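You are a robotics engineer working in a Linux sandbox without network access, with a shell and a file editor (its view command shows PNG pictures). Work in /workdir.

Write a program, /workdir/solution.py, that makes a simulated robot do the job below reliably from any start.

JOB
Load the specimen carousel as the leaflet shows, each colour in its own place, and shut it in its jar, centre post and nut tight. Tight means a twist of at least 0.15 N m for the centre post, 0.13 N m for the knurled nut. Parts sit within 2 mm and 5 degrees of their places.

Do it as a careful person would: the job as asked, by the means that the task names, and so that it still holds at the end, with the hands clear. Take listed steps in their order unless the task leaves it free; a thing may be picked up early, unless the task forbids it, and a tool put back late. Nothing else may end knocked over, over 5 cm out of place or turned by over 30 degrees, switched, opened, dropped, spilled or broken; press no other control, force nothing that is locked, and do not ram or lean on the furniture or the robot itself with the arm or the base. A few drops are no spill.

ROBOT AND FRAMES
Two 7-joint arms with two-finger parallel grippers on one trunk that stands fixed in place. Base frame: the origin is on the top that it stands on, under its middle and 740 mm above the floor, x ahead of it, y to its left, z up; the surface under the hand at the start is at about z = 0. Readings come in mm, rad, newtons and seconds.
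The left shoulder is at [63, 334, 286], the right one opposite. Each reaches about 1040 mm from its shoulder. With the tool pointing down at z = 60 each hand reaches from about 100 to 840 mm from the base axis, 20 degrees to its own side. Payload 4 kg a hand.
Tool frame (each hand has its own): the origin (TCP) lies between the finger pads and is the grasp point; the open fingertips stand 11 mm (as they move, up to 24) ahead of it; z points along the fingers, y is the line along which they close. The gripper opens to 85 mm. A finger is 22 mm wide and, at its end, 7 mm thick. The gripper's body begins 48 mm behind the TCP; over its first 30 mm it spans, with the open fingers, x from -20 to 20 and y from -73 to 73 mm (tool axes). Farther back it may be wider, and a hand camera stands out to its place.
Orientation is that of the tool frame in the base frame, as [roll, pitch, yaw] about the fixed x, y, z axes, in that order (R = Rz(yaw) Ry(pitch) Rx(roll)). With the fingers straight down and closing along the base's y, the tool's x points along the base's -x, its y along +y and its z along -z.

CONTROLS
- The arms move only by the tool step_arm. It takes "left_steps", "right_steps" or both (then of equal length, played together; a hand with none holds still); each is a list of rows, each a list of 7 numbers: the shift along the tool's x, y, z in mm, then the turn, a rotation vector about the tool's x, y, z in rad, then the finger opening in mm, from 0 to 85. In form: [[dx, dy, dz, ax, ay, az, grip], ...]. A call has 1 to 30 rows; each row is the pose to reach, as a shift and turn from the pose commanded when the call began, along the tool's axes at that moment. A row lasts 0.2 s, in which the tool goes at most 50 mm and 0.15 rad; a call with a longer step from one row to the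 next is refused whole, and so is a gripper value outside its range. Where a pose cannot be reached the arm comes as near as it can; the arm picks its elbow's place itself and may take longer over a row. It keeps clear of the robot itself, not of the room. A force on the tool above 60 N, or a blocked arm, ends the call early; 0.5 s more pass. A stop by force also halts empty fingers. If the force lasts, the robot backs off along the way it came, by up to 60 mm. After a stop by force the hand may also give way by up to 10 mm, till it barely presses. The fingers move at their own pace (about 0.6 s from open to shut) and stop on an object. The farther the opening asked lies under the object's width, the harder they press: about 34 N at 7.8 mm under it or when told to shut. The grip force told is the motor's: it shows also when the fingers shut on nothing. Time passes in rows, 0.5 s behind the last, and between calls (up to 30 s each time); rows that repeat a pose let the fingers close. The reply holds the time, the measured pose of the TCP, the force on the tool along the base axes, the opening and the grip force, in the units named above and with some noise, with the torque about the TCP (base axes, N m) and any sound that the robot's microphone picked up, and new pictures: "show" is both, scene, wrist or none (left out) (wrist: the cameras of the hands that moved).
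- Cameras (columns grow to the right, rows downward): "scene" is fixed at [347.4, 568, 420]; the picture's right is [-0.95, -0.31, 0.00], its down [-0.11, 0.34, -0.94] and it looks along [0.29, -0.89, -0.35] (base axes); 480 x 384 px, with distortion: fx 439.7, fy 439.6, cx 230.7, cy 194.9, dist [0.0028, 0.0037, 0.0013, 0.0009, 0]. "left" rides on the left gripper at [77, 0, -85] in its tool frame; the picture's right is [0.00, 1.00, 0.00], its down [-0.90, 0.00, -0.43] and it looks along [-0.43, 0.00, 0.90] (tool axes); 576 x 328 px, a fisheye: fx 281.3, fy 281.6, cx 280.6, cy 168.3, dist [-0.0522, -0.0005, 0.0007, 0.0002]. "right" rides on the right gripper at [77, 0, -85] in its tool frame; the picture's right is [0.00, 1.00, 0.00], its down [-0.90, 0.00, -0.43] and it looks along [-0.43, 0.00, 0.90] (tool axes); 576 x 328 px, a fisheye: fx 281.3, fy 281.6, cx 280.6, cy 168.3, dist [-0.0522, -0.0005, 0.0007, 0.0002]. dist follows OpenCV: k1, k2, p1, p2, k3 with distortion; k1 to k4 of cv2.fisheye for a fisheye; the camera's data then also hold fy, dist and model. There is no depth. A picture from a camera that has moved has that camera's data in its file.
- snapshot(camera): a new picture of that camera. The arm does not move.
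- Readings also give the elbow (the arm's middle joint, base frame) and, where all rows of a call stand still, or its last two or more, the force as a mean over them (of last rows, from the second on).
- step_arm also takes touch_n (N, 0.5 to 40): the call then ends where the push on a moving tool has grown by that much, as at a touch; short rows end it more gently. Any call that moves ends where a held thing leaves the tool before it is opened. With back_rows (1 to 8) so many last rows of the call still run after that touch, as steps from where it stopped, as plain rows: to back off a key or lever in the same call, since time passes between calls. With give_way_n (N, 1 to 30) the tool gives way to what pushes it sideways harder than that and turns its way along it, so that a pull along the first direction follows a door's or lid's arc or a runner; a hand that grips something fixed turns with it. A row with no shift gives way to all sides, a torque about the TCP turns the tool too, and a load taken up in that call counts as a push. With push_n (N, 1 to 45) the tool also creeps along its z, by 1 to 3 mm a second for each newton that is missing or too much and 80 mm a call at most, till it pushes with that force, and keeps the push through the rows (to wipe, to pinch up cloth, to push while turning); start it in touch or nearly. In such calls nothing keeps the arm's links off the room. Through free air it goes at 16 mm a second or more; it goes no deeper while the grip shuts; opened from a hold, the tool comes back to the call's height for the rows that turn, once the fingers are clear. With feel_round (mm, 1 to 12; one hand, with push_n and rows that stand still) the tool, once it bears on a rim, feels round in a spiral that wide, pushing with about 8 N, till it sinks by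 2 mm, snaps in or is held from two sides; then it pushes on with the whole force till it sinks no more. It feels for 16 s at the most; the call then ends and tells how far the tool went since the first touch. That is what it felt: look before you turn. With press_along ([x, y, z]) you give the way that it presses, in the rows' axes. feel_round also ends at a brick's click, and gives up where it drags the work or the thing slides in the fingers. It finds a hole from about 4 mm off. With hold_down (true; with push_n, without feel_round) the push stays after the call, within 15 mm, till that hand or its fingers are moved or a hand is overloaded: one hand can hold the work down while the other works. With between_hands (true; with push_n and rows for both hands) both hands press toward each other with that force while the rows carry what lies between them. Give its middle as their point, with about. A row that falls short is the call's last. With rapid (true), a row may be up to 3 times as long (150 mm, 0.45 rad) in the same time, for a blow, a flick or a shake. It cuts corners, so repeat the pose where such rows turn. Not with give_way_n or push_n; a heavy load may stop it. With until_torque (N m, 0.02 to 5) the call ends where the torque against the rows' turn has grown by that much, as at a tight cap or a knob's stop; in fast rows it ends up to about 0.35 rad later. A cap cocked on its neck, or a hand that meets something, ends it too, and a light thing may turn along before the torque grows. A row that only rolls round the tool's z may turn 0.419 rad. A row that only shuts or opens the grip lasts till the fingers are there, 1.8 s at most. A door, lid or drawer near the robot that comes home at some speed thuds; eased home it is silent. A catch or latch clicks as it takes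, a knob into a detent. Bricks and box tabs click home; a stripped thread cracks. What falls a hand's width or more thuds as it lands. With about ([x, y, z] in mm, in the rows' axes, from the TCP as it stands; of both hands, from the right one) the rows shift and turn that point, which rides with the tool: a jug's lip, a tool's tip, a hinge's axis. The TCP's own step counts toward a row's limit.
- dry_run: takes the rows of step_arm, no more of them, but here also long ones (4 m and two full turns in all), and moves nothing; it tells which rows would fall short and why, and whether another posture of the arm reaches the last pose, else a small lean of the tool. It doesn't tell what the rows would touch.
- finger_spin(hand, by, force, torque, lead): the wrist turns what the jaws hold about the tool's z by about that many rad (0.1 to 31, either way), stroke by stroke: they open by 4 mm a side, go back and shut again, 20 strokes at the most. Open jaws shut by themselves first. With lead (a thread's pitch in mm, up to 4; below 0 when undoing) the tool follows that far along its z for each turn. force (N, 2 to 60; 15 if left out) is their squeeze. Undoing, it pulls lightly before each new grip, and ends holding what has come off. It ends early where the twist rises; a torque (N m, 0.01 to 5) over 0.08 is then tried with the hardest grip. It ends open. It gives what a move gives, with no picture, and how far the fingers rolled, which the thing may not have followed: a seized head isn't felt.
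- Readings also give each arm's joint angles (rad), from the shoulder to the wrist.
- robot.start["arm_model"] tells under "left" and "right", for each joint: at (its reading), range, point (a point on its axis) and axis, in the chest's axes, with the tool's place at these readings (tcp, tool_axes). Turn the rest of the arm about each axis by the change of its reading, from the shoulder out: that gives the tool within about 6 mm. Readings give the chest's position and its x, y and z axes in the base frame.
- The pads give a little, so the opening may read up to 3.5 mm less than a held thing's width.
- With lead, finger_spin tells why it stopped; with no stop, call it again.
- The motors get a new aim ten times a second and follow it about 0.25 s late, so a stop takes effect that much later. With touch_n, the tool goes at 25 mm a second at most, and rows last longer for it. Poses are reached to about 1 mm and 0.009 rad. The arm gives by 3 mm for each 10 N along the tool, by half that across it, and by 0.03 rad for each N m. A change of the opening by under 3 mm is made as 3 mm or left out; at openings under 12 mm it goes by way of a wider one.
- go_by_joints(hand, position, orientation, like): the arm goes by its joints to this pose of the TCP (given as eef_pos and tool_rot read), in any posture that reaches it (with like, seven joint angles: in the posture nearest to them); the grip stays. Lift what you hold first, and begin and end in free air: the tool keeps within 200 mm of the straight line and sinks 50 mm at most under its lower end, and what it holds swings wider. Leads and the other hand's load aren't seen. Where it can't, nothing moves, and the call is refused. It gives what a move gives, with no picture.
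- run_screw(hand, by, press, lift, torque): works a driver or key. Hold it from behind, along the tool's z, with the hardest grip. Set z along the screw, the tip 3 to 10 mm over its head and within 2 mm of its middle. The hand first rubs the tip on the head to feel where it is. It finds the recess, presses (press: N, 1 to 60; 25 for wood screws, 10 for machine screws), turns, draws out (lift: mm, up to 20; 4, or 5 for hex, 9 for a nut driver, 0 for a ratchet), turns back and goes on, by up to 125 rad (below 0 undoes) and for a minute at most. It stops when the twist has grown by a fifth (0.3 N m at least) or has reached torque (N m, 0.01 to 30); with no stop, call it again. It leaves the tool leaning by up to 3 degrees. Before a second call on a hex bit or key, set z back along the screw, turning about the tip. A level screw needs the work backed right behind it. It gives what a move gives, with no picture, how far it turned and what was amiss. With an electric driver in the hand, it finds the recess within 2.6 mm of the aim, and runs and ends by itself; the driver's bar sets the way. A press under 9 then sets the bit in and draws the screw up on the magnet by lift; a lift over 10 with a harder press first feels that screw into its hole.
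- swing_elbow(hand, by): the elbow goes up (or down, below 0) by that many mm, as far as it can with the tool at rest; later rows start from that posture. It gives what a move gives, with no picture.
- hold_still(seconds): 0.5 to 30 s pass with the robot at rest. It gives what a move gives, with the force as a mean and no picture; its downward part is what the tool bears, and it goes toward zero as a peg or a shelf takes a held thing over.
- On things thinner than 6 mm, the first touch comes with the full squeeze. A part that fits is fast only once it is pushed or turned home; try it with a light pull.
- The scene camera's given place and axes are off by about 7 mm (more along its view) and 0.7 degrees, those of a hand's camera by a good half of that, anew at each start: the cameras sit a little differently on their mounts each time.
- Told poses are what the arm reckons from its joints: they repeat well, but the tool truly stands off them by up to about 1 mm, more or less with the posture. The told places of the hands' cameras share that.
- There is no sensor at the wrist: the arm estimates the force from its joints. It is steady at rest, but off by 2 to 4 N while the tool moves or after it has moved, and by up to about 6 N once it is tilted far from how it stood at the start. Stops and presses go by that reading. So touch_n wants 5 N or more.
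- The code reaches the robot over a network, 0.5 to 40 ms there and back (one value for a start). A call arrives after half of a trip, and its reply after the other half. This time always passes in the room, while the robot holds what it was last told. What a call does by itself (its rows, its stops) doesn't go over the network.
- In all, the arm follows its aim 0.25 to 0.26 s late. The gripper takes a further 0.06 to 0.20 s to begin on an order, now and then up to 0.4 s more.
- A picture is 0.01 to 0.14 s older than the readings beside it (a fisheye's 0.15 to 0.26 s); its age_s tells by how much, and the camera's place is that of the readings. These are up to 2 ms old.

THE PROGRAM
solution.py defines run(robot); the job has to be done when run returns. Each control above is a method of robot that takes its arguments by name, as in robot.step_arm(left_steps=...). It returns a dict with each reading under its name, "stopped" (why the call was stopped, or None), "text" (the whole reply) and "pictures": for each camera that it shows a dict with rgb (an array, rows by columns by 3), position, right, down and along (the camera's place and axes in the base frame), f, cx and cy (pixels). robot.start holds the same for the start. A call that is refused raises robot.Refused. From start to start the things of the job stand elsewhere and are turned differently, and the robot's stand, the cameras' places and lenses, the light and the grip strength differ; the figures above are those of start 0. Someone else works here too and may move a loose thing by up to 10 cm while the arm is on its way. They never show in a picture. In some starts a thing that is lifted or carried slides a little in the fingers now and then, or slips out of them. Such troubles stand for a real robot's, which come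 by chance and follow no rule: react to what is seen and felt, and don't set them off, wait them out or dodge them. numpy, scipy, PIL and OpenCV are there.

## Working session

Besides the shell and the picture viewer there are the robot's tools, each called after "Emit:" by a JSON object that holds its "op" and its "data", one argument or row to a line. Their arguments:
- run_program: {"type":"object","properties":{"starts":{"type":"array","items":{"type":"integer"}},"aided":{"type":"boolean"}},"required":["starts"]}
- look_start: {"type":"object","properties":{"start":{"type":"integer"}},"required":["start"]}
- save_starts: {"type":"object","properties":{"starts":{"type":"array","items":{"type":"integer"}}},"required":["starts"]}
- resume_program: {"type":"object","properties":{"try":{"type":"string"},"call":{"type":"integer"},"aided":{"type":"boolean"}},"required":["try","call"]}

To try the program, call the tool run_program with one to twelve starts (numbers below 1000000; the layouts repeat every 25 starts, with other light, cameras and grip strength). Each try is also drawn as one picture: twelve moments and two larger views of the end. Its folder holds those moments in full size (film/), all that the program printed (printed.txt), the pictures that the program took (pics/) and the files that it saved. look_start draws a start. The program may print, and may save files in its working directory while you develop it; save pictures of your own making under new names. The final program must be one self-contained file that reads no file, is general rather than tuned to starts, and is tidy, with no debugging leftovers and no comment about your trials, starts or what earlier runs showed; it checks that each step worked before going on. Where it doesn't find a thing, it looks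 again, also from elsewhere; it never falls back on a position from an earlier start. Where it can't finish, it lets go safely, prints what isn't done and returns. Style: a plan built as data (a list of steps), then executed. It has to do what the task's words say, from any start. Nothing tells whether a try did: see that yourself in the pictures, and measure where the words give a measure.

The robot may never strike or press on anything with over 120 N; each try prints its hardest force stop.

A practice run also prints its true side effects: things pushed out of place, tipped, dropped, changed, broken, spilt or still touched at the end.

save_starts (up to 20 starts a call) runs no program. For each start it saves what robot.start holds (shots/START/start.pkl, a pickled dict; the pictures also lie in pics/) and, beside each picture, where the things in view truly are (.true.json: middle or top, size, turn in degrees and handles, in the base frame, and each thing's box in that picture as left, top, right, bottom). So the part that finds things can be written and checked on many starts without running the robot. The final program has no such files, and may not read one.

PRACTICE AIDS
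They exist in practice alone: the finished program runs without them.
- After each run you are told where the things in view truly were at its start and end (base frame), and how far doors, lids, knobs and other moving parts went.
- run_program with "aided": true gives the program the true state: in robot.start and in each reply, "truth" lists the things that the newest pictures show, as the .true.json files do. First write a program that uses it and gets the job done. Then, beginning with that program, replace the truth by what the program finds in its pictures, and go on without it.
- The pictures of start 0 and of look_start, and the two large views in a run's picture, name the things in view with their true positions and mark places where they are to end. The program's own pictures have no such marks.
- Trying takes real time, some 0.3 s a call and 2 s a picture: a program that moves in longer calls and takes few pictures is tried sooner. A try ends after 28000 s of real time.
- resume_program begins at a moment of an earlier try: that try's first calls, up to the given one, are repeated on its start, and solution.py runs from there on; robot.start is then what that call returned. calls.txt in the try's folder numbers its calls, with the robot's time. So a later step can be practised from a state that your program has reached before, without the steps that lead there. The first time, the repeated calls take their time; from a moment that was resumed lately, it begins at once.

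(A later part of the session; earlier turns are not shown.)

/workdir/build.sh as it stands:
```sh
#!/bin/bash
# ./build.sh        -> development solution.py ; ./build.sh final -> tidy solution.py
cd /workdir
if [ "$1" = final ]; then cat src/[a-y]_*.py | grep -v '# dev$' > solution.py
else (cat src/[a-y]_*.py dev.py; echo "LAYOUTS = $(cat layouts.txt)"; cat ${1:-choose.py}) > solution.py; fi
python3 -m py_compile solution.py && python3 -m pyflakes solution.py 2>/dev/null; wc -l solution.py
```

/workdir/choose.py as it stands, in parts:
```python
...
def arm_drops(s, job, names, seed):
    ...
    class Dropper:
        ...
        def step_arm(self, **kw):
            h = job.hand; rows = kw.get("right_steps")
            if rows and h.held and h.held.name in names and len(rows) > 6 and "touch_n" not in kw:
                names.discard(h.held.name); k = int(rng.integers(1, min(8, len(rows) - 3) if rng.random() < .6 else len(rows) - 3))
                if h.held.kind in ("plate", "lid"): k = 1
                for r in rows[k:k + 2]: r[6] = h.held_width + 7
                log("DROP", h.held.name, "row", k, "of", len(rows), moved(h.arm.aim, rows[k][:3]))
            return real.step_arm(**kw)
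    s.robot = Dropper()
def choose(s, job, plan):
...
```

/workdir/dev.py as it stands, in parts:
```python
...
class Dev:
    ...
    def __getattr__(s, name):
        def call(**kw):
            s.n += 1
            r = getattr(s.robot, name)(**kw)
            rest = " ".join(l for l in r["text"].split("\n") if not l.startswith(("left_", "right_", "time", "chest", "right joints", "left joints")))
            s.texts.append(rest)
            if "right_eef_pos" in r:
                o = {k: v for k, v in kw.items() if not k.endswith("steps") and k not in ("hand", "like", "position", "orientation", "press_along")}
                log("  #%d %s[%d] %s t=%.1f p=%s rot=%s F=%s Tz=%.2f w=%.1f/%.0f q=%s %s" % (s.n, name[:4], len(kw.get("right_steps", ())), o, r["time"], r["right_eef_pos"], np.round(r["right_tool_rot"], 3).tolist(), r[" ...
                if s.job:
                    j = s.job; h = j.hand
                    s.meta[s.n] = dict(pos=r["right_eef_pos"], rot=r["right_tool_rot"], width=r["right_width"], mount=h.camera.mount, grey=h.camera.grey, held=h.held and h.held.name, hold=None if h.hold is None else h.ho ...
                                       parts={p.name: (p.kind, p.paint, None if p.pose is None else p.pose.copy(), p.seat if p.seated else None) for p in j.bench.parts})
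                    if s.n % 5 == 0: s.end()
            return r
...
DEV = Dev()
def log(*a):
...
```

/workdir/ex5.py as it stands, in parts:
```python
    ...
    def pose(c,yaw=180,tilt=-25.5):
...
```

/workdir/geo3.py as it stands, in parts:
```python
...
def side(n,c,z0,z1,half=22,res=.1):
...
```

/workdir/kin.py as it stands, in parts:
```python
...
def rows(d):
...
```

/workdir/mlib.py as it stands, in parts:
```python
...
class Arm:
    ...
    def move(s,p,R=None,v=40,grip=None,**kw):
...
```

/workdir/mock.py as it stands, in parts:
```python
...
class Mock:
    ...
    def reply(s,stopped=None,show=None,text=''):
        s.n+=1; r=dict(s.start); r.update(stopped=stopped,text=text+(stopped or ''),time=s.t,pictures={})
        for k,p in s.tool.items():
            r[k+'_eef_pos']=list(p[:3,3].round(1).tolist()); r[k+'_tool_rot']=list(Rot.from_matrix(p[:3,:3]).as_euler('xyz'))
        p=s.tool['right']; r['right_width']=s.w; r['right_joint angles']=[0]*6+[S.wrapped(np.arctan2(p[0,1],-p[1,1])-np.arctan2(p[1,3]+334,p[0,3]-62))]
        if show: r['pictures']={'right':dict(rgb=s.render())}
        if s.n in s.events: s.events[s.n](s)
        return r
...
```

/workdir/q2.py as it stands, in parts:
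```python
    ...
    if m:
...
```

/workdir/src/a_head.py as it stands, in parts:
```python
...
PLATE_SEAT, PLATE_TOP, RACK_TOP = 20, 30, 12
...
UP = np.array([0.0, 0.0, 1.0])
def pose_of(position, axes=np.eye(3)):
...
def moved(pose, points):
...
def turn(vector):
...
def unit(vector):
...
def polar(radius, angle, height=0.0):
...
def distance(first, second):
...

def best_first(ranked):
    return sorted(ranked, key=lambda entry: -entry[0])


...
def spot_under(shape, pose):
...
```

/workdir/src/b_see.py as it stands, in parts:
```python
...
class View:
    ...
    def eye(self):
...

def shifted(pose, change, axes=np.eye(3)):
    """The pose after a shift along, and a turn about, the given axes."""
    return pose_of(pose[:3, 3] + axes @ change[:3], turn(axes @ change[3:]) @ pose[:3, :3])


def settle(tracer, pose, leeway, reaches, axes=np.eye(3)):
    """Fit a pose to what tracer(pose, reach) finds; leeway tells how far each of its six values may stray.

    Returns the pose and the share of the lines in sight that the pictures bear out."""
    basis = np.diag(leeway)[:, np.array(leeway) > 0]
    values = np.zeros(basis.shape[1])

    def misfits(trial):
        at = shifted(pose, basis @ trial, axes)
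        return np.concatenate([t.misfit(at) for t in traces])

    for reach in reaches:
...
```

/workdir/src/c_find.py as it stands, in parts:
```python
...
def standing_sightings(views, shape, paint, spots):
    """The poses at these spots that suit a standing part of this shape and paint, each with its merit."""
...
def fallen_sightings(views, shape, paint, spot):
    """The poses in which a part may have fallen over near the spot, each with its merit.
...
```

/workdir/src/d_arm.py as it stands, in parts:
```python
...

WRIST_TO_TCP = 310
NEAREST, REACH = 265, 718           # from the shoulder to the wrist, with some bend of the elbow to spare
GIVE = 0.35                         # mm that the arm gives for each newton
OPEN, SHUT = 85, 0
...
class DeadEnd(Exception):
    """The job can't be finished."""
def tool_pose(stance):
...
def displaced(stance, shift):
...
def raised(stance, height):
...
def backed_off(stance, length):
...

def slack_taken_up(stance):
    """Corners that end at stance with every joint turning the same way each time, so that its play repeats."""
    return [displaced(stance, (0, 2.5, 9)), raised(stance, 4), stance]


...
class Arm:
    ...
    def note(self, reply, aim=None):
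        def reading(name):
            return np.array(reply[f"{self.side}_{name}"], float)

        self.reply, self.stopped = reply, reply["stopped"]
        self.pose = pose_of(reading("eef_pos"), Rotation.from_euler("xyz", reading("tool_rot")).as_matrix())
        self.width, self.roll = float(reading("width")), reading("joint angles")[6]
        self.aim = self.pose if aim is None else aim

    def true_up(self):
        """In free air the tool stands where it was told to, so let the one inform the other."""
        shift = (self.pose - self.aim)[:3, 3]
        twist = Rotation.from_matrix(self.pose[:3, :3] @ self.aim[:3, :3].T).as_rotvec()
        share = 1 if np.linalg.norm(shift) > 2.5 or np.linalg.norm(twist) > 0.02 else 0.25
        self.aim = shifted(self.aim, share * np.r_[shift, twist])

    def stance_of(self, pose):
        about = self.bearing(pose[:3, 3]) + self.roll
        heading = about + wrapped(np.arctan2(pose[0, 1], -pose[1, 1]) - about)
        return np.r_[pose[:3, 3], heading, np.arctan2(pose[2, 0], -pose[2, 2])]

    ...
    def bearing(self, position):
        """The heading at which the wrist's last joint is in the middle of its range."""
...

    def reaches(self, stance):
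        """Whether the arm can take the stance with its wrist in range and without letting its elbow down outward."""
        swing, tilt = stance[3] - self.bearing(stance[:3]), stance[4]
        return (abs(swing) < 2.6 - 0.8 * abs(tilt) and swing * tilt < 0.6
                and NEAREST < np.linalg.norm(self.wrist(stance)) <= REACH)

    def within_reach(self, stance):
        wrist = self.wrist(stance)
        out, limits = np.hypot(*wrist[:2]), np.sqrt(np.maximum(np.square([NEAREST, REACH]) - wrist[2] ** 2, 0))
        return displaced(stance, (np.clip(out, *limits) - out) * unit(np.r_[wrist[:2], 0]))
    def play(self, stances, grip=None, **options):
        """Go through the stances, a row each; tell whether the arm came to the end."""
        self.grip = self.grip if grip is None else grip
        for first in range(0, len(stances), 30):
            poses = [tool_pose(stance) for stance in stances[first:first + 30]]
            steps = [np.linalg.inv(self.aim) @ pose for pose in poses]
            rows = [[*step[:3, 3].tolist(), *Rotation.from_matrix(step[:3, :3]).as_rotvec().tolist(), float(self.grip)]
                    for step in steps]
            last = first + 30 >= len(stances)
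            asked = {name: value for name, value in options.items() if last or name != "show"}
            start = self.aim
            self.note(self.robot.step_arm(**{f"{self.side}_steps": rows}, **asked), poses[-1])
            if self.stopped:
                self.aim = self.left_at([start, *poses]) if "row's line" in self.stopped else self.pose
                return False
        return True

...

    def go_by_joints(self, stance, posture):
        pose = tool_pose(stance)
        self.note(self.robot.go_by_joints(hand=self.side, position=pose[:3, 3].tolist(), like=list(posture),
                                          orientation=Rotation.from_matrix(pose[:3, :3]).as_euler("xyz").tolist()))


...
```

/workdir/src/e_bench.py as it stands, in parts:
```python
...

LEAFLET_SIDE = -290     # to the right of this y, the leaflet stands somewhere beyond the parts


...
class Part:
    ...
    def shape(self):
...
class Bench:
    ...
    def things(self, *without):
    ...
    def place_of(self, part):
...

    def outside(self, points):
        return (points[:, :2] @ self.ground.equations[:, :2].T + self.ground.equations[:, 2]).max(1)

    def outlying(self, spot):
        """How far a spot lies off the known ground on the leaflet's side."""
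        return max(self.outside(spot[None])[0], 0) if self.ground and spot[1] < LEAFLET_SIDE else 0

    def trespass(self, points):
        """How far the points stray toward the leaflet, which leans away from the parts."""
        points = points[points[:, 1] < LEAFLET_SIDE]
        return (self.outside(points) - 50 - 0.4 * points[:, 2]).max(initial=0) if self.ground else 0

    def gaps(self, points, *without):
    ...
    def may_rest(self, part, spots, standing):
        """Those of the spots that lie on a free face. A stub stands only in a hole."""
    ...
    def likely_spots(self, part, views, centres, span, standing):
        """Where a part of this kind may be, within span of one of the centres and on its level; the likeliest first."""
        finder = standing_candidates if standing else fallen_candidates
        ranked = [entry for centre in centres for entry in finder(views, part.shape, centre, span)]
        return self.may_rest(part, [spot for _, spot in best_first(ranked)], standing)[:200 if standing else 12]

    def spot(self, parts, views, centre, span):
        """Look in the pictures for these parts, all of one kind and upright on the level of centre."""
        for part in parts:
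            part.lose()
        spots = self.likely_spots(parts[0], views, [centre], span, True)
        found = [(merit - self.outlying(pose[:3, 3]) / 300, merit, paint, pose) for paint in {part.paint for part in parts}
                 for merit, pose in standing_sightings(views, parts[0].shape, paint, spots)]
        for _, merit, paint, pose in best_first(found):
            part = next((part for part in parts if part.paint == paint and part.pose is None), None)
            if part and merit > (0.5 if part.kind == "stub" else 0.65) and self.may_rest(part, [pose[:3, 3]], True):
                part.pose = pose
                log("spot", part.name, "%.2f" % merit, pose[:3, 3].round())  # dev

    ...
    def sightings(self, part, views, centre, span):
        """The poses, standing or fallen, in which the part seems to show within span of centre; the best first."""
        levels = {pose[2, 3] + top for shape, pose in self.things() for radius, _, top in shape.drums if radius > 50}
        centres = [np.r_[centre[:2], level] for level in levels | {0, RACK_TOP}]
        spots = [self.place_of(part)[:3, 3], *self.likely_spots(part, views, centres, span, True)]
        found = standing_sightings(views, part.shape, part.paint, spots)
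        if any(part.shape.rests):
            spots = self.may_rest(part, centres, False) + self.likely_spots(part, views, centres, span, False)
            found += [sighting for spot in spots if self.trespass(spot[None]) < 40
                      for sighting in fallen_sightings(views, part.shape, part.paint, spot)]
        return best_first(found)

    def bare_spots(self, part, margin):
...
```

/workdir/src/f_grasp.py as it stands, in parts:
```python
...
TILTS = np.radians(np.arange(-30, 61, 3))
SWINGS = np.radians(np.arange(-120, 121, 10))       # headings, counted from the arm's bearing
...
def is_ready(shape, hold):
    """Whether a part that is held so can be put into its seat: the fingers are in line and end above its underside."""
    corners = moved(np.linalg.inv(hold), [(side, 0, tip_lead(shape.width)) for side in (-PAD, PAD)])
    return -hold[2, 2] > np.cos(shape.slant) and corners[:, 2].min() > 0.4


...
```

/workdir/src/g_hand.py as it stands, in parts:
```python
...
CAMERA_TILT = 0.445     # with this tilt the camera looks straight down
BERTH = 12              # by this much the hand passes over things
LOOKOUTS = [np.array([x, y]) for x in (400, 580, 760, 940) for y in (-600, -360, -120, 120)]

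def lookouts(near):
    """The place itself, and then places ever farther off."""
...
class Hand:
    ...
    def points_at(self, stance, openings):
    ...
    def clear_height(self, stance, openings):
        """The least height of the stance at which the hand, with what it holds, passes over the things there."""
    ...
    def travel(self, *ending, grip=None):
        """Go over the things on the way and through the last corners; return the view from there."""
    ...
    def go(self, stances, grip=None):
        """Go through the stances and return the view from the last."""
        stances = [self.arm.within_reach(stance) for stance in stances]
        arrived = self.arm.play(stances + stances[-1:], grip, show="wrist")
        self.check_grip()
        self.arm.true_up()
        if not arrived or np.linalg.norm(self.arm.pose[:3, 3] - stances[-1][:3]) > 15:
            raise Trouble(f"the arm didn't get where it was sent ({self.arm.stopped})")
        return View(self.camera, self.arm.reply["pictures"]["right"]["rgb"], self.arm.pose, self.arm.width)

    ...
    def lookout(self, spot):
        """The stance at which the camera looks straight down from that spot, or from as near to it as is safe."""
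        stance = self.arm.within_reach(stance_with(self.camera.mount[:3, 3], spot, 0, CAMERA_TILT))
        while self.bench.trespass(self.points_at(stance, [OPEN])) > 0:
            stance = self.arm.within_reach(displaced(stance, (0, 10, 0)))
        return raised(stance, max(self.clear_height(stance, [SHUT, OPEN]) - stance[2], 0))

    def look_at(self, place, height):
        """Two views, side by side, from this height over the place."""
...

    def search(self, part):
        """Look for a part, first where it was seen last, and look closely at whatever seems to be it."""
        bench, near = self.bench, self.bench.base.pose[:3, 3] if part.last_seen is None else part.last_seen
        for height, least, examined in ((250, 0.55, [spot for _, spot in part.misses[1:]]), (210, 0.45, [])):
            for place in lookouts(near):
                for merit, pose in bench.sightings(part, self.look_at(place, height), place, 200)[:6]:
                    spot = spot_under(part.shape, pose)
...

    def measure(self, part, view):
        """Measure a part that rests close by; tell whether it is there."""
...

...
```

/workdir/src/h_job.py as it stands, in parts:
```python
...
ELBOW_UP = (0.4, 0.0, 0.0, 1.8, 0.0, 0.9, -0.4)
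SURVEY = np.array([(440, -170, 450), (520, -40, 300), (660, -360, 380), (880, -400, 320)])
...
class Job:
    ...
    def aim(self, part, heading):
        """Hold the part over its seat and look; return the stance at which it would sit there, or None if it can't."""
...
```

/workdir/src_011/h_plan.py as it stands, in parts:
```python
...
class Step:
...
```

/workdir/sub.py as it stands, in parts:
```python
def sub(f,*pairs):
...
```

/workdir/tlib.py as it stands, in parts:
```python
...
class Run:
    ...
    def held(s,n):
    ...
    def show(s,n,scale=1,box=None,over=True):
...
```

```bash
cd /workdir; python3 q2.py 013_start23 14 60 'spot ' | cut -c1-150 | head -90
```

```text
#14 step[1] [347, -132, 36] h0.62 t0.00 w21.1/34 q[ 0.3 0.6 -0.5 2.2 0.7 0.5 -0.6] 
   DROP plate row 1 of 21 [ 359.39 -146.15 56.28]
#15 step[21]* [545, -366, 107] h0.32 t0.00 w0.0/27 q[-0.4 0.7 -0.6 1.6 0.5 0.9 0. ] 
   TROUBLE the plate slipped out of the fingers
   === STEP put the plate in its place
#16 step[2] [546, -366, 137] h0.32 t0.00 w0.0/27 q[-0.4 0.7 -0.6 1.6 0.4 1. 0. ] 
#17 step[7]* [510, -427, 137] h0.00 t0.45 w14.8/0 q[-0.7 0.4 -0.6 2.2 0.6 0.2 -0.3] 
#18 step[7]* [510, -302, 138] h0.00 t0.45 w14.8/0 q[-0. 0.4 -0.2 2.2 0.6 0.2 -0.7] 
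   seems plate 0.37 [ 434.85 -542. 0. ] 1.00
#19 step[7]* [444, -392, 77] h0.00 t0.45 w14.8/0 q[-0.2 0.5 0. 2.5 0.5 -0.2 -0.2] 
#20 step[6]* [448, -297, 77] h0.00 t0.45 w14.8/0 q[ 0.3 0.5 0.2 2.5 0.2 -0.2 -0.3] 
   close [('0.25', ([ 430., -545., 0.]), '1.00'), ('0.23', ([ 460., -549., 0.]), '1.00'), ('0.22', ([ 427., -529., 0.]), '1.00'), ('0.21', ([ 439., -5
   seems plate 0.35 [ 421.28 -524.89 0. ] 1.00
#21 step[6]* [443, -396, 77] h0.00 t0.45 w14.8/0 q[-0.3 0.5 -0. 2.4 0.5 -0.2 -0.2] 
#22 step[6]* [448, -300, 77] h-0.00 t0.45 w14.8/0 q[ 0.3 0.5 0.2 2.5 0.1 -0.2 -0.3] 
   close [('0.26', ([ 404., -548., 0.]), '1.00'), ('0.26', ([ 417., -536., 0.]), '1.00'), ('0.25', ([ 418., -533., 0.]), '1.00'), ('0.22', ([ 434., -5
   seems plate 0.29 [ 410.27 -514.79 0. ] 1.00
   seems plate 0.28 [ 440.83 -472.94 0. ] 1.00
#23 step[6]* [443, -398, 76] h-0.00 t0.45 w14.8/0 q[-0.3 0.5 -0. 2.5 0.5 -0.2 -0.2] 
#24 step[6]* [449, -303, 77] h-0.00 t0.45 w14.8/0 q[ 0.2 0.5 0.2 2.5 0.2 -0.2 -0.3] 
   close [('0.26', ([ 469., -499., 0.]), '1.00'), ('0.22', ([ 435., -479., 0.]), '1.00'), ('0.20', ([ 420., -500., 0.]), '1.00')]
   seems plate 0.26 [ 434.59 -507.16 0. ] 1.00
#25 step[6]* [443, -397, 77] h-0.00 t0.45 w14.8/0 q[-0.3 0.5 -0. 2.5 0.5 -0.2 -0.2] 
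#26 step[6]* [448, -302, 76] h0.00 t0.44 w14.8/0 q[ 0.2 0.5 0.2 2.5 0.2 -0.2 -0.3] 
   close [('0.25', ([ 417., -535., 0.]), '1.00'), ('0.21', ([ 425., -523., 0.]), '1.00'), ('0.20', ([ 440., -533., 0.]), '1.00'), ('0.20', ([ 448., -5
   seems plate 0.25 [ 447.43 -479.64 0. ] 1.00
#27 step[8]* [544, -422, 138] h0.00 t0.44 w14.8/0 q[-0.5 0.5 -0.3 2.1 0.2 0.2 0.1] 
#28 step[7]* [545, -297, 138] h0.00 t0.44 w14.8/0 q[ 0.1 0.4 -0. 2.1 0.2 0.2 -0.3] 
   seems plate 0.38 [ 427.87 -543.23 0. ] 1.00
   seems plate 0.37 [ 412.83 -527.01 0. ] 1.00
   seems plate 0.37 [ 406.16 -536.71 0. ] 1.00
#29 step[8]* [444, -391, 76] h0.00 t0.44 w14.8/0 q[-0.4 0.5 -0.1 2.4 0.2 -0.2 0. ] 
#30 step[6]* [448, -296, 77] h0.00 t0.44 w14.8/0 q[ 0.2 0.5 0.1 2.5 -0.1 -0.2 -0. ] 
   close [('0.23', ([ 425., -525., 0.]), '1.00'), ('0.23', ([ 435., -548., 0.]), '1.00'), ('0.22', ([ 418., -535., 0.]), '1.00'), ('0.21', ([ 402., -5
   seems plate 0.35 [ 419.58 -543.46 0. ] 1.00
#31 step[6]* [443, -395, 77] h0.00 t0.44 w14.8/0 q[-0.4 0.5 -0.1 2.4 0.2 -0.2 0. ] 
#32 step[6]* [448, -299, 76] h0.00 t0.44 w14.8/0 q[ 0.2 0.5 0.1 2.5 -0.1 -0.2 -0. ] 
   close [('0.27', ([ 430., -544., 0.]), '1.00'), ('0.24', ([ 402., -547., 0.]), '1.00'), ('0.23', ([ 417., -535., 0.]), '1.00'), ('0.22', ([ 425., -5
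   seems plate 0.29 [ 429.61 -515.14 0. ] 1.00
   seems plate 0.27 [ 421.28 -521.16 0. ] 1.00
#33 step[7]* [417, -397, 137] h-0.00 t0.45 w14.8/0 q[-0.7 0.3 -0.5 2.4 -0. 0. 0.3] 
#34 step[7]* [417, -272, 137] h-0.00 t0.45 w14.8/0 q[ 0.6 0.2 0.5 2.5 -0.2 0. -0.1] 
   seems plate 0.29 [ 338.3 -478.74 0. ] 1.00
#35 step[8]* [444, -393, 77] h-0.00 t0.45 w14.8/0 q[-0.5 0.5 -0.4 2.4 -0.3 -0.2 0.6] 
#36 step[6]* [448, -297, 77] h-0.00 t0.45 w14.8/0 q[-0.1 0.5 -0.2 2.4 -0.7 -0.3 0.5] 
   close []
   seems plate 0.28 [ 287.41 -553.04 0. ] 1.00
#37 step[6]* [444, -393, 77] h-0.00 t0.45 w14.8/0 q[-0.5 0.5 -0.4 2.4 -0.3 -0.2 0.6] 
#38 step[6]* [448, -298, 77] h-0.00 t0.45 w14.8/0 q[-0.1 0.5 -0.2 2.5 -0.7 -0.3 0.5] 
   close []
   seems plate 0.24 [ 516.39 -527.72 0. ] 1.00
   seems plate 0.23 [ 430.14 -521.68 0. ] 1.00
   seems plate 0.20 [ 428. -493.75 0. ] 1.00
   seems plate 0.18 [ 350.07 -407.92 0. ] 1.00
#39 step[12]* [724, -422, 138] h-0.00 t0.45 w14.8/0 q[ 0.1 0.8 0.4 1.5 -0.7 0.6 0.7] 
#40 step[7]* [724, -297, 137] h0.00 t0.45 w14.8/0 q[ 0.3 0.8 0.5 1.5 -0.6 0.6 0.4] 
#41 step[11]* [544, -553, 139] h0.00 t0.45 w14.8/0 q[-0.4 0.5 0.2 1.9 -0.8 0.5 1.3] 
#42 step[7]* [544, -427, 139] h0.00 t0.45 w14.8/0 q[-0.1 0.4 0.2 2.1 -0.8 0.3 1. ] 
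   seems plate 0.33 [ 415.45 -718.61 0. ] 1.00
#43 step[7]* [444, -394, 77] h0.00 t0.45 w14.8/0 q[-0.8 0.6 -0.7 2.4 -0.9 -0.3 1.2] 
#44 step[6]* [447, -298, 77] h0.00 t0.45 w14.8/0 q[-0.4 0.6 -0.7 2.4 -1.1 -0.5 1. ] 
   close []
   seems plate 0.32 [ 459.35 -764.9 0. ] 1.00
#45 step[6]* [445, -389, 77] h-0.00 t0.45 w14.8/0 q[-0.8 0.6 -0.7 2.4 -0.9 -0.3 1.2] 
#46 step[6]* [447, -294, 76] h-0.00 t0.45 w14.8/0 q[-0.4 0.6 -0.7 2.4 -1.1 -0.5 1. ] 
   close []
   seems plate 0.31 [ 430.51 -730.18 0. ] 1.00
#47 step[6]* [444, -393, 78] h-0.00 t0.45 w14.8/0 q[-0.8 0.6 -0.7 2.4 -0.9 -0.3 1.2] 
#48 step[6]* [448, -298, 77] h-0.00 t0.45 w14.8/0 q[-0.4 0.6 -0.7 2.4 -1.1 -0.5 1. ] 
   close []
   seems plate 0.29 [ 487.69 -604.11 0. ] 1.00
#49 step[6]* [452, -402, 77] h-0.00 t0.45 w14.8/0 q[-0.8 0.6 -0.7 2.4 -0.9 -0.3 1.2] 
#50 step[6]* [452, -307, 76] h0.01 t0.45 w14.8/0 q[-0.5 0.6 -0.7 2.4 -1.1 -0.5 1. ] 
   close [('0.26', ([ 514., -632., 0.]), '1.00'), ('0.25', ([ 505., -622., 0.]), '1.00')]
   seems plate 0.24 [ 435.79 -690. 0. ] 1.00
   seems plate 0.24 [ 548.42 -560.85 0. ] 1.00
#51 step[8]* [544, -182, 138] h0.00 t0.45 w14.8/0 q[-0.1 0.6 -0.7 2. -1.9 -0.6 1.7] 
#52 step[7]* [543, -57, 138] h0.00 t0.45 w14.8/0 q[ 0.2 0.7 -0.7 1.8 -2. -0.8 1.6] 
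#53 step[13]* [414, -403, 138] h-0.00 t0.45 w14.8/0 q[-1. 0.3 -0.8 2.4 -1.9 -0.1 2.2] 
#54 step[7]* [417, -277, 138] h-0.00 t0.45 w14.8/0 q[-0.3 0.3 -0.6 2.4 -1.7 -0.3 1.5] 
   seems plate 0.41 [ 560.73 -777.39 0. ] 1.00
#55 step[11]* [525, -495, 77] h-0.00 t0.45 w14.8/0 q[-1. 0.7 -0.7 2.1 -1.8 -0.2 2.3] 
#56 step[6]* [525, -400, 77] h-0.00 t0.45 w14.8/0 q[-0.6 0.6 -0.6 2.2 -1.4 -0.3 1.7] 
   close []
   seems plate 0.31 [ 310.85 -399.82 0. ] 1.00
#57 step[6]* [443, -392, 77] h-0.00 t0.45 w14.8/0 q[-0.9 0.6 -0.8 2.4 -1. -0.4 1.3] 
#58 step[6]* [448, -297, 77] h-0.00 t0.45 w14.8/0 q[-0.5 0.7 -0.9 2.4 -1.2 -0.6 1.1] 
   close []
   seems plate 0.31 [ 261.61 -610.32 0. ] 1.00
#59 step[6]* [444, -390, 77] h-0.00 t0.45 w14.8/0 q[-0.9 0.6 -0.8 2.4 -1. -0.4 1.3] 
```

```bash
cd /workdir; cp -r src src_013; cat > e1.py <<'E'
from sub import sub
sub('src/d_arm.py',
('''WRIST_TO_TCP = 310
NEAREST, REACH = 265, 718           # from the shoulder to the wrist, with some bend of the elbow to spare
''','''UPPER_ARM, FOREARM, WRIST_TO_TCP = 421, 314, 310
NEAREST, REACH = 265, 718           # from the shoulder to the wrist, with some bend of the elbow to spare
LEAST_BEND = 0.12                   # a wrist that is straighter than this may flip over
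'''),
('''def slack_taken_up(stance):''','''def eased(start, goal):
    """Poses from start, which is left out, to goal, no farther apart than two rows may be."""
    change = difference(goal, start)
    count = int(max(np.linalg.norm(change[:3]) / 48, np.linalg.norm(change[3:]) / 0.145)) + 1
    return [shifted(start, change * (k + 1) / count) for k in range(count)]


def slack_taken_up(stance):'''),
('''        self.width, self.roll = float(reading("width")), reading("joint angles")[6]
''','''        self.width, self.joints, self.elbow = float(reading("width")), reading("joint angles"), reading("elbow")
'''),
('''        shift = (self.pose - self.aim)[:3, 3]
        twist = Rotation.from_matrix(self.pose[:3, :3] @ self.aim[:3, :3].T).as_rotvec()
        share = 1 if np.linalg.norm(shift) > 2.5 or np.linalg.norm(twist) > 0.02 else 0.25
        self.aim = shifted(self.aim, share * np.r_[shift, twist])
''','''        error = difference(self.pose, self.aim)
        share = 1 if np.linalg.norm(error[:3]) > 2.5 or np.linalg.norm(error[3:]) > 0.02 else 0.25
        self.aim = shifted(self.aim, share * error)
'''),
('''self.bearing(pose[:3, 3]) + self.roll''','''self.bearing(pose[:3, 3]) + self.joints[6]'''),
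('''    def reaches(self, stance):
        """Whether the arm can take the stance with its wrist in range and without letting its elbow down outward."""
        swing, tilt = stance[3] - self.bearing(stance[:3]), stance[4]
        return (abs(swing) < 2.6 - 0.8 * abs(tilt) and swing * tilt < 0.6
                and NEAREST < np.linalg.norm(self.wrist(stance)) <= REACH)

    def within_reach(self, stance):
        wrist = self.wrist(stance)
''','''    def bend(self, stance):
        """The least angle between the forearm and the tool, wherever the elbow stands."""
        wrist = self.wrist(stance)
        return np.arccos(tool_pose(stance)[:3, 2] @ unit(wrist)) - corner_angle(np.linalg.norm(wrist), FOREARM, UPPER_ARM)

    def reaches(self, stance):
        """Whether the arm can take the stance with its wrist in range and without letting its elbow down outward."""
        swing, tilt = stance[3] - self.bearing(stance[:3]), stance[4]
        return (abs(swing) < 2.6 - 0.8 * abs(tilt) and swing * tilt < 0.6
                and NEAREST < np.linalg.norm(self.wrist(stance)) <= REACH and self.bend(stance) >= LEAST_BEND)

    def within_reach(self, stance):
        """The stance, with less tilt if the wrist would be too straight, and shifted if it would be out of range."""
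        while self.bend(stance) < LEAST_BEND - 0.03 and abs(stance[4]) > 0.02:
            stance = np.r_[stance[:4], stance[4] - 0.02 * np.sign(stance[4])]
        wrist = self.wrist(stance)
'''),
('''        for first in range(0, len(stances), 30):
            poses = [tool_pose(stance) for stance in stances[first:first + 30]]
            steps''','''        corners = [self.aim, *map(tool_pose, stances)]
        way = [pose for pair in zip(corners, corners[1:]) for pose in eased(*pair)]
        for first in range(0, len(way), 30):
            poses = way[first:first + 30]
            steps'''),
('''            last = first + 30 >= len(stances)''','''            last = first + 30 >= len(way)'''),
('''    def go_by_joints(self, stance, posture):''','''    def sag(self):
        """How far the elbow stands below its highest place for this pose of the tool."""
        wrist = self.wrist(self.stance)
        rise = np.arcsin(unit(wrist)[2]) + corner_angle(np.linalg.norm(wrist), UPPER_ARM, FOREARM)
        return self.shoulder[2] + UPPER_ARM * np.sin(rise) - self.elbow[2]

    def raise_elbow(self):
        self.note(self.robot.swing_elbow(hand=self.side, by=float(self.sag())), self.aim)

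    def go_by_joints(self, stance, posture):'''),
)
sub('src/a_head.py',
('''def best_first(ranked):''','''def shifted(pose, change, axes=np.eye(3)):
    """The pose after a shift along, and a turn about, the given axes."""
    return pose_of(pose[:3, 3] + axes @ change[:3], turn(axes @ change[3:]) @ pose[:3, :3])


def difference(pose, other):
    """The shift and the turn that lead from the other pose to this one."""
    return np.r_[(pose - other)[:3, 3], Rotation.from_matrix(pose[:3, :3] @ other[:3, :3].T).as_rotvec()]


def corner_angle(first, second, opposite):
    """The angle between the first two sides of a triangle."""
    return np.arccos(np.clip((first ** 2 + second ** 2 - opposite ** 2) / (2 * first * second), -1, 1))


def best_first(ranked):'''))
sub('src/b_see.py',
('''def shifted(pose, change, axes=np.eye(3)):
    """The pose after a shift along, and a turn about, the given axes."""
    return pose_of(pose[:3, 3] + axes @ change[:3], turn(axes @ change[3:]) @ pose[:3, :3])


''',''))
sub('src/e_bench.py',
('''LEAFLET_SIDE = -290     # to the right of this y, the leaflet stands somewhere beyond the parts
''','''LEAFLET_SIDE = polar(1, np.radians(-130))       # the leaflet stands on this side of the parts and leans away
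LEAFLET_GAP = 45                                # so much of the top is free between them
'''),
('''    def outside(self, points):
        return (points[:, :2] @ self.ground.equations[:, :2].T + self.ground.equations[:, 2]).max(1)

    def outlying(self, spot):
        """How far a spot lies off the known ground on the leaflet's side."""
        return max(self.outside(spot[None])[0], 0) if self.ground and spot[1] < LEAFLET_SIDE else 0

    def trespass(self, points):
        """How far the points stray toward the leaflet, which leans away from the parts."""
        points = points[points[:, 1] < LEAFLET_SIDE]
        return (self.outside(points) - 50 - 0.4 * points[:, 2]).max(initial=0) if self.ground else 0
''','''    def outside(self, points):
        return (points[:, :2] @ self.ground.equations[:, :2].T + self.ground.equations[:, 2]).max(1)

    def trespass(self, points):
        """How far the points stray into the room that is left to the leaflet."""
        if self.ground is None:
            return 0
        points, sides = np.reshape(points, (-1, 3)), self.ground.equations
        sides = sides[sides[:, :2] @ LEAFLET_SIDE[:2] > 0.9]
        beyond = points[:, :2] @ sides[:, :2].T + sides[:, 2]
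        return (beyond - LEAFLET_GAP - 0.4 * points[:, 2:]).max(initial=0)
'''),
('''merit - self.outlying(pose[:3, 3]) / 300''','''merit - self.trespass(pose[:3, 3]) / 200'''),
('''        found = standing_sightings(views, part.shape, part.paint, spots)
        if any(part.shape.rests):
            spots = self.may_rest(part, centres, False) + self.likely_spots(part, views, centres, span, False)
            found += [sighting for spot in spots if self.trespass(spot[None]) < 40
                      for sighting in fallen_sightings(views, part.shape, part.paint, spot)]
        return best_first(found)
''','''        found = standing_sightings(views, part.shape, part.paint, [spot for spot in spots if not self.trespass(spot)])
        if any(part.shape.rests):
            spots = self.may_rest(part, centres, False) + self.likely_spots(part, views, centres, span, False)
            spots = [spot for spot in spots if not self.trespass(spot)][:16]
            found += [sighting for spot in spots for sighting in fallen_sightings(views, part.shape, part.paint, spot)]
        return best_first(found)
'''),
('''        return self.may_rest(part, [spot for _, spot in best_first(ranked)], standing)[:200 if standing else 12]
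''','''        return self.may_rest(part, [spot for _, spot in best_first(ranked)], standing)[:200]
'''),
)
sub('src/f_grasp.py',("corners[:, 2].min() > 0.4","corners[:, 2].min() > -0.8"))
E
python3 e1.py; cat sub.py; grep -n "roll" src/*.py dev.py | head
```

```text
def sub(f,*pairs):
    f='/workdir/'+f; s=open(f).read()
    for a,b in pairs:
        assert s.count(a)==1,(f,a,s.count(a)); s=s.replace(a,b)
    open(f,'w').write(s)
src/d_arm.py:174:        """Turn what is between the fingers along its thread; tell how far the fingers rolled."""
src/d_arm.py:177:        return abs(number_after("fingers rolled:", self.reply["text"]))
src/d_arm.py:200:        for corner, following in zip(profile, np.roll(profile, 1, axis=0)):
src/h_job.py:158:        needed, rolled, force = 2 * np.pi * thread.length / thread.pitch, 0, 15
src/h_job.py:160:            rolled += self.arm.spin(18, force, 1.6 * thread.tight, thread.pitch)
src/h_job.py:163:                return rolled > 0.6 * needed
src/h_job.py:164:            if rolled > needed + 20:
dev.py:34:        if arm.roll < -2.3: arm.move(st + [0, 0, 0, 1.0, 0]); st = arm.stance
```

```bash
cd /workdir; cat > e2.py <<'E'
from sub import sub
sub('src/e_bench.py',
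('''        levels = {pose[2, 3] + top for shape, pose in self.things() for radius, _, top in shape.drums if radius > 50}
        centres = [np.r_[centre[:2], level] for level in levels | {0, RACK_TOP}]
        spots = [self.place_of(part)[:3, 3], *self.likely_spots(part, views, centres, span, True)]
        found = standing_sightings(views, part.shape, part.paint, [spot for spot in spots if not self.trespass(spot)])
        if any(part.shape.rests):
            spots = self.may_rest(part, centres, False) + self.likely_spots(part, views, centres, span, False)
            spots = [spot for spot in spots if not self.trespass(spot)][:16]
            found += [sighting for spot in spots for sighting in fallen_sightings(views, part.shape, part.paint, spot)]
        return best_first(found)
''','''        def spots(standing, *likeliest):
            return [spot for spot in (*likeliest, *self.likely_spots(part, views, centres, span, standing))
                    if not self.trespass(spot)]

        levels = {pose[2, 3] + top for shape, pose in self.things() for radius, _, top in shape.drums if radius > 50}
        centres = [np.r_[centre[:2], level] for level in levels | {0, RACK_TOP}]
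        found = standing_sightings(views, part.shape, part.paint, spots(True, self.place_of(part)[:3, 3]))
        for spot in spots(False, *self.may_rest(part, centres, False))[:16] if any(part.shape.rests) else ():
            found += fallen_sightings(views, part.shape, part.paint, spot)
        return best_first(found)
'''))
s=open('/workdir/src/g_hand.py').read()
a=s.index('    def search(self, part):'); b=s.index('    def measure(self, part, view):')
s=s[:a]+'''    def close_sightings(self, part, place, height, examined):
        """Look at the place, and then from close by at whatever seems to be the part and wasn't examined before."""
        for merit, pose in self.bench.sightings(part, self.look_at(place, height), place, 200)[:6]:
            spot = spot_under(part.shape, pose)
            log("seems", part.name, "%.2f" % merit, spot, "%.2f" % pose[2, 2])  # dev
            if merit > 0.25 and all(np.linalg.norm((spot - other)[:2]) > 15 for other in examined):
                examined.append(spot)
                yield from self.bench.sightings(part, self.look_at(spot, spot[2] + part.shape.top + 165), spot, 30)[:1]

    def search(self, part):
        """Look for a part, first where it was seen last. The longer that takes, the less clearly it has to show."""
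        near = self.bench.base.pose[:3, 3] if part.last_seen is None else part.last_seen
        best, best_pose = 0, None
        for height, examined in ((250, [spot for _, spot in part.misses[1:]]), (210, [])):
            for count, place in enumerate(lookouts(near)):
                for merit, pose in self.close_sightings(part, place, height, examined):
                    log("close", "%.2f" % merit, spot_under(part.shape, pose).round(), "%.2f" % pose[2, 2])  # dev
                    if merit > best:
                        best, best_pose = merit, pose
                    if best > CLEAR:
                        break
                if best > max(CLEAR - 0.04 * count, FAINT):
                    part.pose = best_pose
                    return
        raise DeadEnd(f"the {part.name} is nowhere to be seen")

'''+s[b:]
open('/workdir/src/g_hand.py','w').write(s)
sub('src/g_hand.py',
('''LOOKOUTS = [''','''CLEAR, FAINT = 0.55, 0.35       # the merits of a sighting that is trusted at once, and at last
LOOKOUTS = ['''),
('''            stance = self.arm.within_reach(displaced(stance, (0, 10, 0)))''','''            stance = self.arm.within_reach(displaced(stance, -10 * LEAFLET_SIDE))'''),
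('''        stances = [self.arm.within_reach(stance) for stance in stances]
''','''        if self.arm.sag() > SAG:
            self.arm.raise_elbow()
        stances = [self.arm.within_reach(stance) for stance in stances]
'''),
('''BERTH = 12 ''','''SAG = 70                # an elbow that has sunk by this much is raised again
BERTH = 12 '''))
sub('dev.py',("arm.roll <","arm.joints[6] <"),
('''"right_joint angles"], 1), rest[:260]))''','''"right_joint angles"], 2), rest[:260]))'''))
sub('choose.py',('''                for r in rows[k:k + 2]: r[6] = h.held_width + 7
                log("DROP", h.held.name, "row", k, "of", len(rows), moved(h.arm.aim, rows[k][:3]))
''','''                for r in rows[k:k + 2]: r[6] = h.held_width + 7
                log("DROP", h.held.name, "row", k, "of", len(rows), moved(h.arm.aim, rows[k][:3]))
                r = dict(real.step_arm(**{**kw, "right_steps": rows[:k + 2]})); r["stopped"] = "the held thing left the tool"; return r
'''))
sub('mock.py',('''        if show: r['pictures']''','''        r['right_elbow']=[0,0,999]
        if show: r['pictures']'''))
E
python3 e2.py
cat > posture.py <<'E'
VARIANT = 0
def wander(job):
    global SAG
    h, arm, b = job.hand, job.arm, job.bench; rng = np.random.default_rng(DEV.seed)
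    SAG = 70 if DEV.seed % 3 else 999
    n = 0
    while n < 45:
        spot = np.array([rng.uniform(330, 950), rng.uniform(-680, 150), 0])
        if b.trespass(spot) > 0: continue
        if rng.random() < .3:
            log("LOOK", spot); h.look_at(spot, rng.choice([175, 210, 250])); n += 1
        else:
            for k in range(30):
                st = np.r_[spot + 25 * UP, arm.bearing(spot) + rng.choice(SWINGS), rng.choice([0, rng.choice(TILTS), .82])]
                if all(arm.reaches(x) for x in (st, raised(st, 45), backed_off(st, 45))): break
            else: continue
            top = raised(st, 45); top = raised(top, max(0, h.clear_height(top, [30]) - top[2]))
            if b.trespass(h.points_at(st, [30])) > 20: continue
            log("GOAL", top, "swing %.2f bend %.2f" % (top[3] - arm.bearing(top), arm.bend(top))); h.travel(top, grip=30); n += 1
        log("POST sag %.0f bend %.2f q5 %.2f err %.1f" % (arm.sag(), arm.bend(arm.stance), arm.joints[5], distance(arm.aim, arm.pose)))
        if arm.sag() > 150 or arm.joints[5] < 0:
            log("RESET"); arm.move(arm.within_reach(raised(arm.stance, 400 - arm.stance[2]))); arm.go_by_joints(h.lookout(SURVEY[0]), ELBOW_UP)
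def choose(s, job, plan):
    s.seed = int(abs(s.start["right_eef_pos"][0]) * 10)
    return plan[:2] + [Step("wander", wander)]
E
./build.sh posture.py && timeout 550 python3 -u mock.py 3 none 2>&1 | tail -8; grep -c POST /tmp/mock/none/log.txt; grep GOAL /tmp/mock/none/log.txt | head -12
```

```text
1762 solution.py
The carousel is loaded and shut in its jar.
calls 75 time 200
plate 315.8; centre post 170.1; black mount 181.3; red mount 229.0; green mount 353.4; black mount's collar 212.9; red mount's collar 187.6; green mount's collar 244.8; yellow stub 242.7; black stub 227.3; orange stub 291.1; blue stub 232.7; white stub 404.3; red stub 446.4; teal stub 309.2; pink stub 394.9; green stub 269.6; purple stub 380.4; lid 305.0; knurled nut 185.1; 
real 21
45
[15] GOAL [ 480.66 -464.52   70.      1.1     0.  ] swing 1.40 bend 0.66
[15] GOAL [664.63 -69.16  70.     0.94   0.  ] swing 0.52 bend 1.20
[15] GOAL [ 509.21 -338.09   70.     -2.1     0.  ] swing -2.09 bend 0.68
[16] GOAL [536.37 -69.76  70.     0.34   0.  ] swing -0.17 bend 0.88
[16] GOAL [662.22 113.07  70.    -0.41   0.31] swing -1.05 bend 1.25
[16] GOAL [ 807.92 -254.89   70.     -0.07    0.21] swing -0.17 bend 1.09
[16] GOAL [ 626.33 -241.32   70.      0.16    0.  ] swing 0.00 bend 0.95
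[17] GOAL [ 900.17 -308.54   70.      0.73    0.82] swing 0.70 bend 0.65
[17] GOAL [ 698.87 -226.58   70.      1.91    0.21] swing 1.75 bend 1.24
[17] GOAL [835.35  86.74  70.    -0.02   0.82] swing -0.52 bend 0.57
[17] GOAL [ 812.49 -160.97   70.     -0.64    0.73] swing -0.87 bend 0.74
[17] GOAL [508.59 -91.21  70.    -0.02   0.  ] swing -0.52 bend 0.80
```

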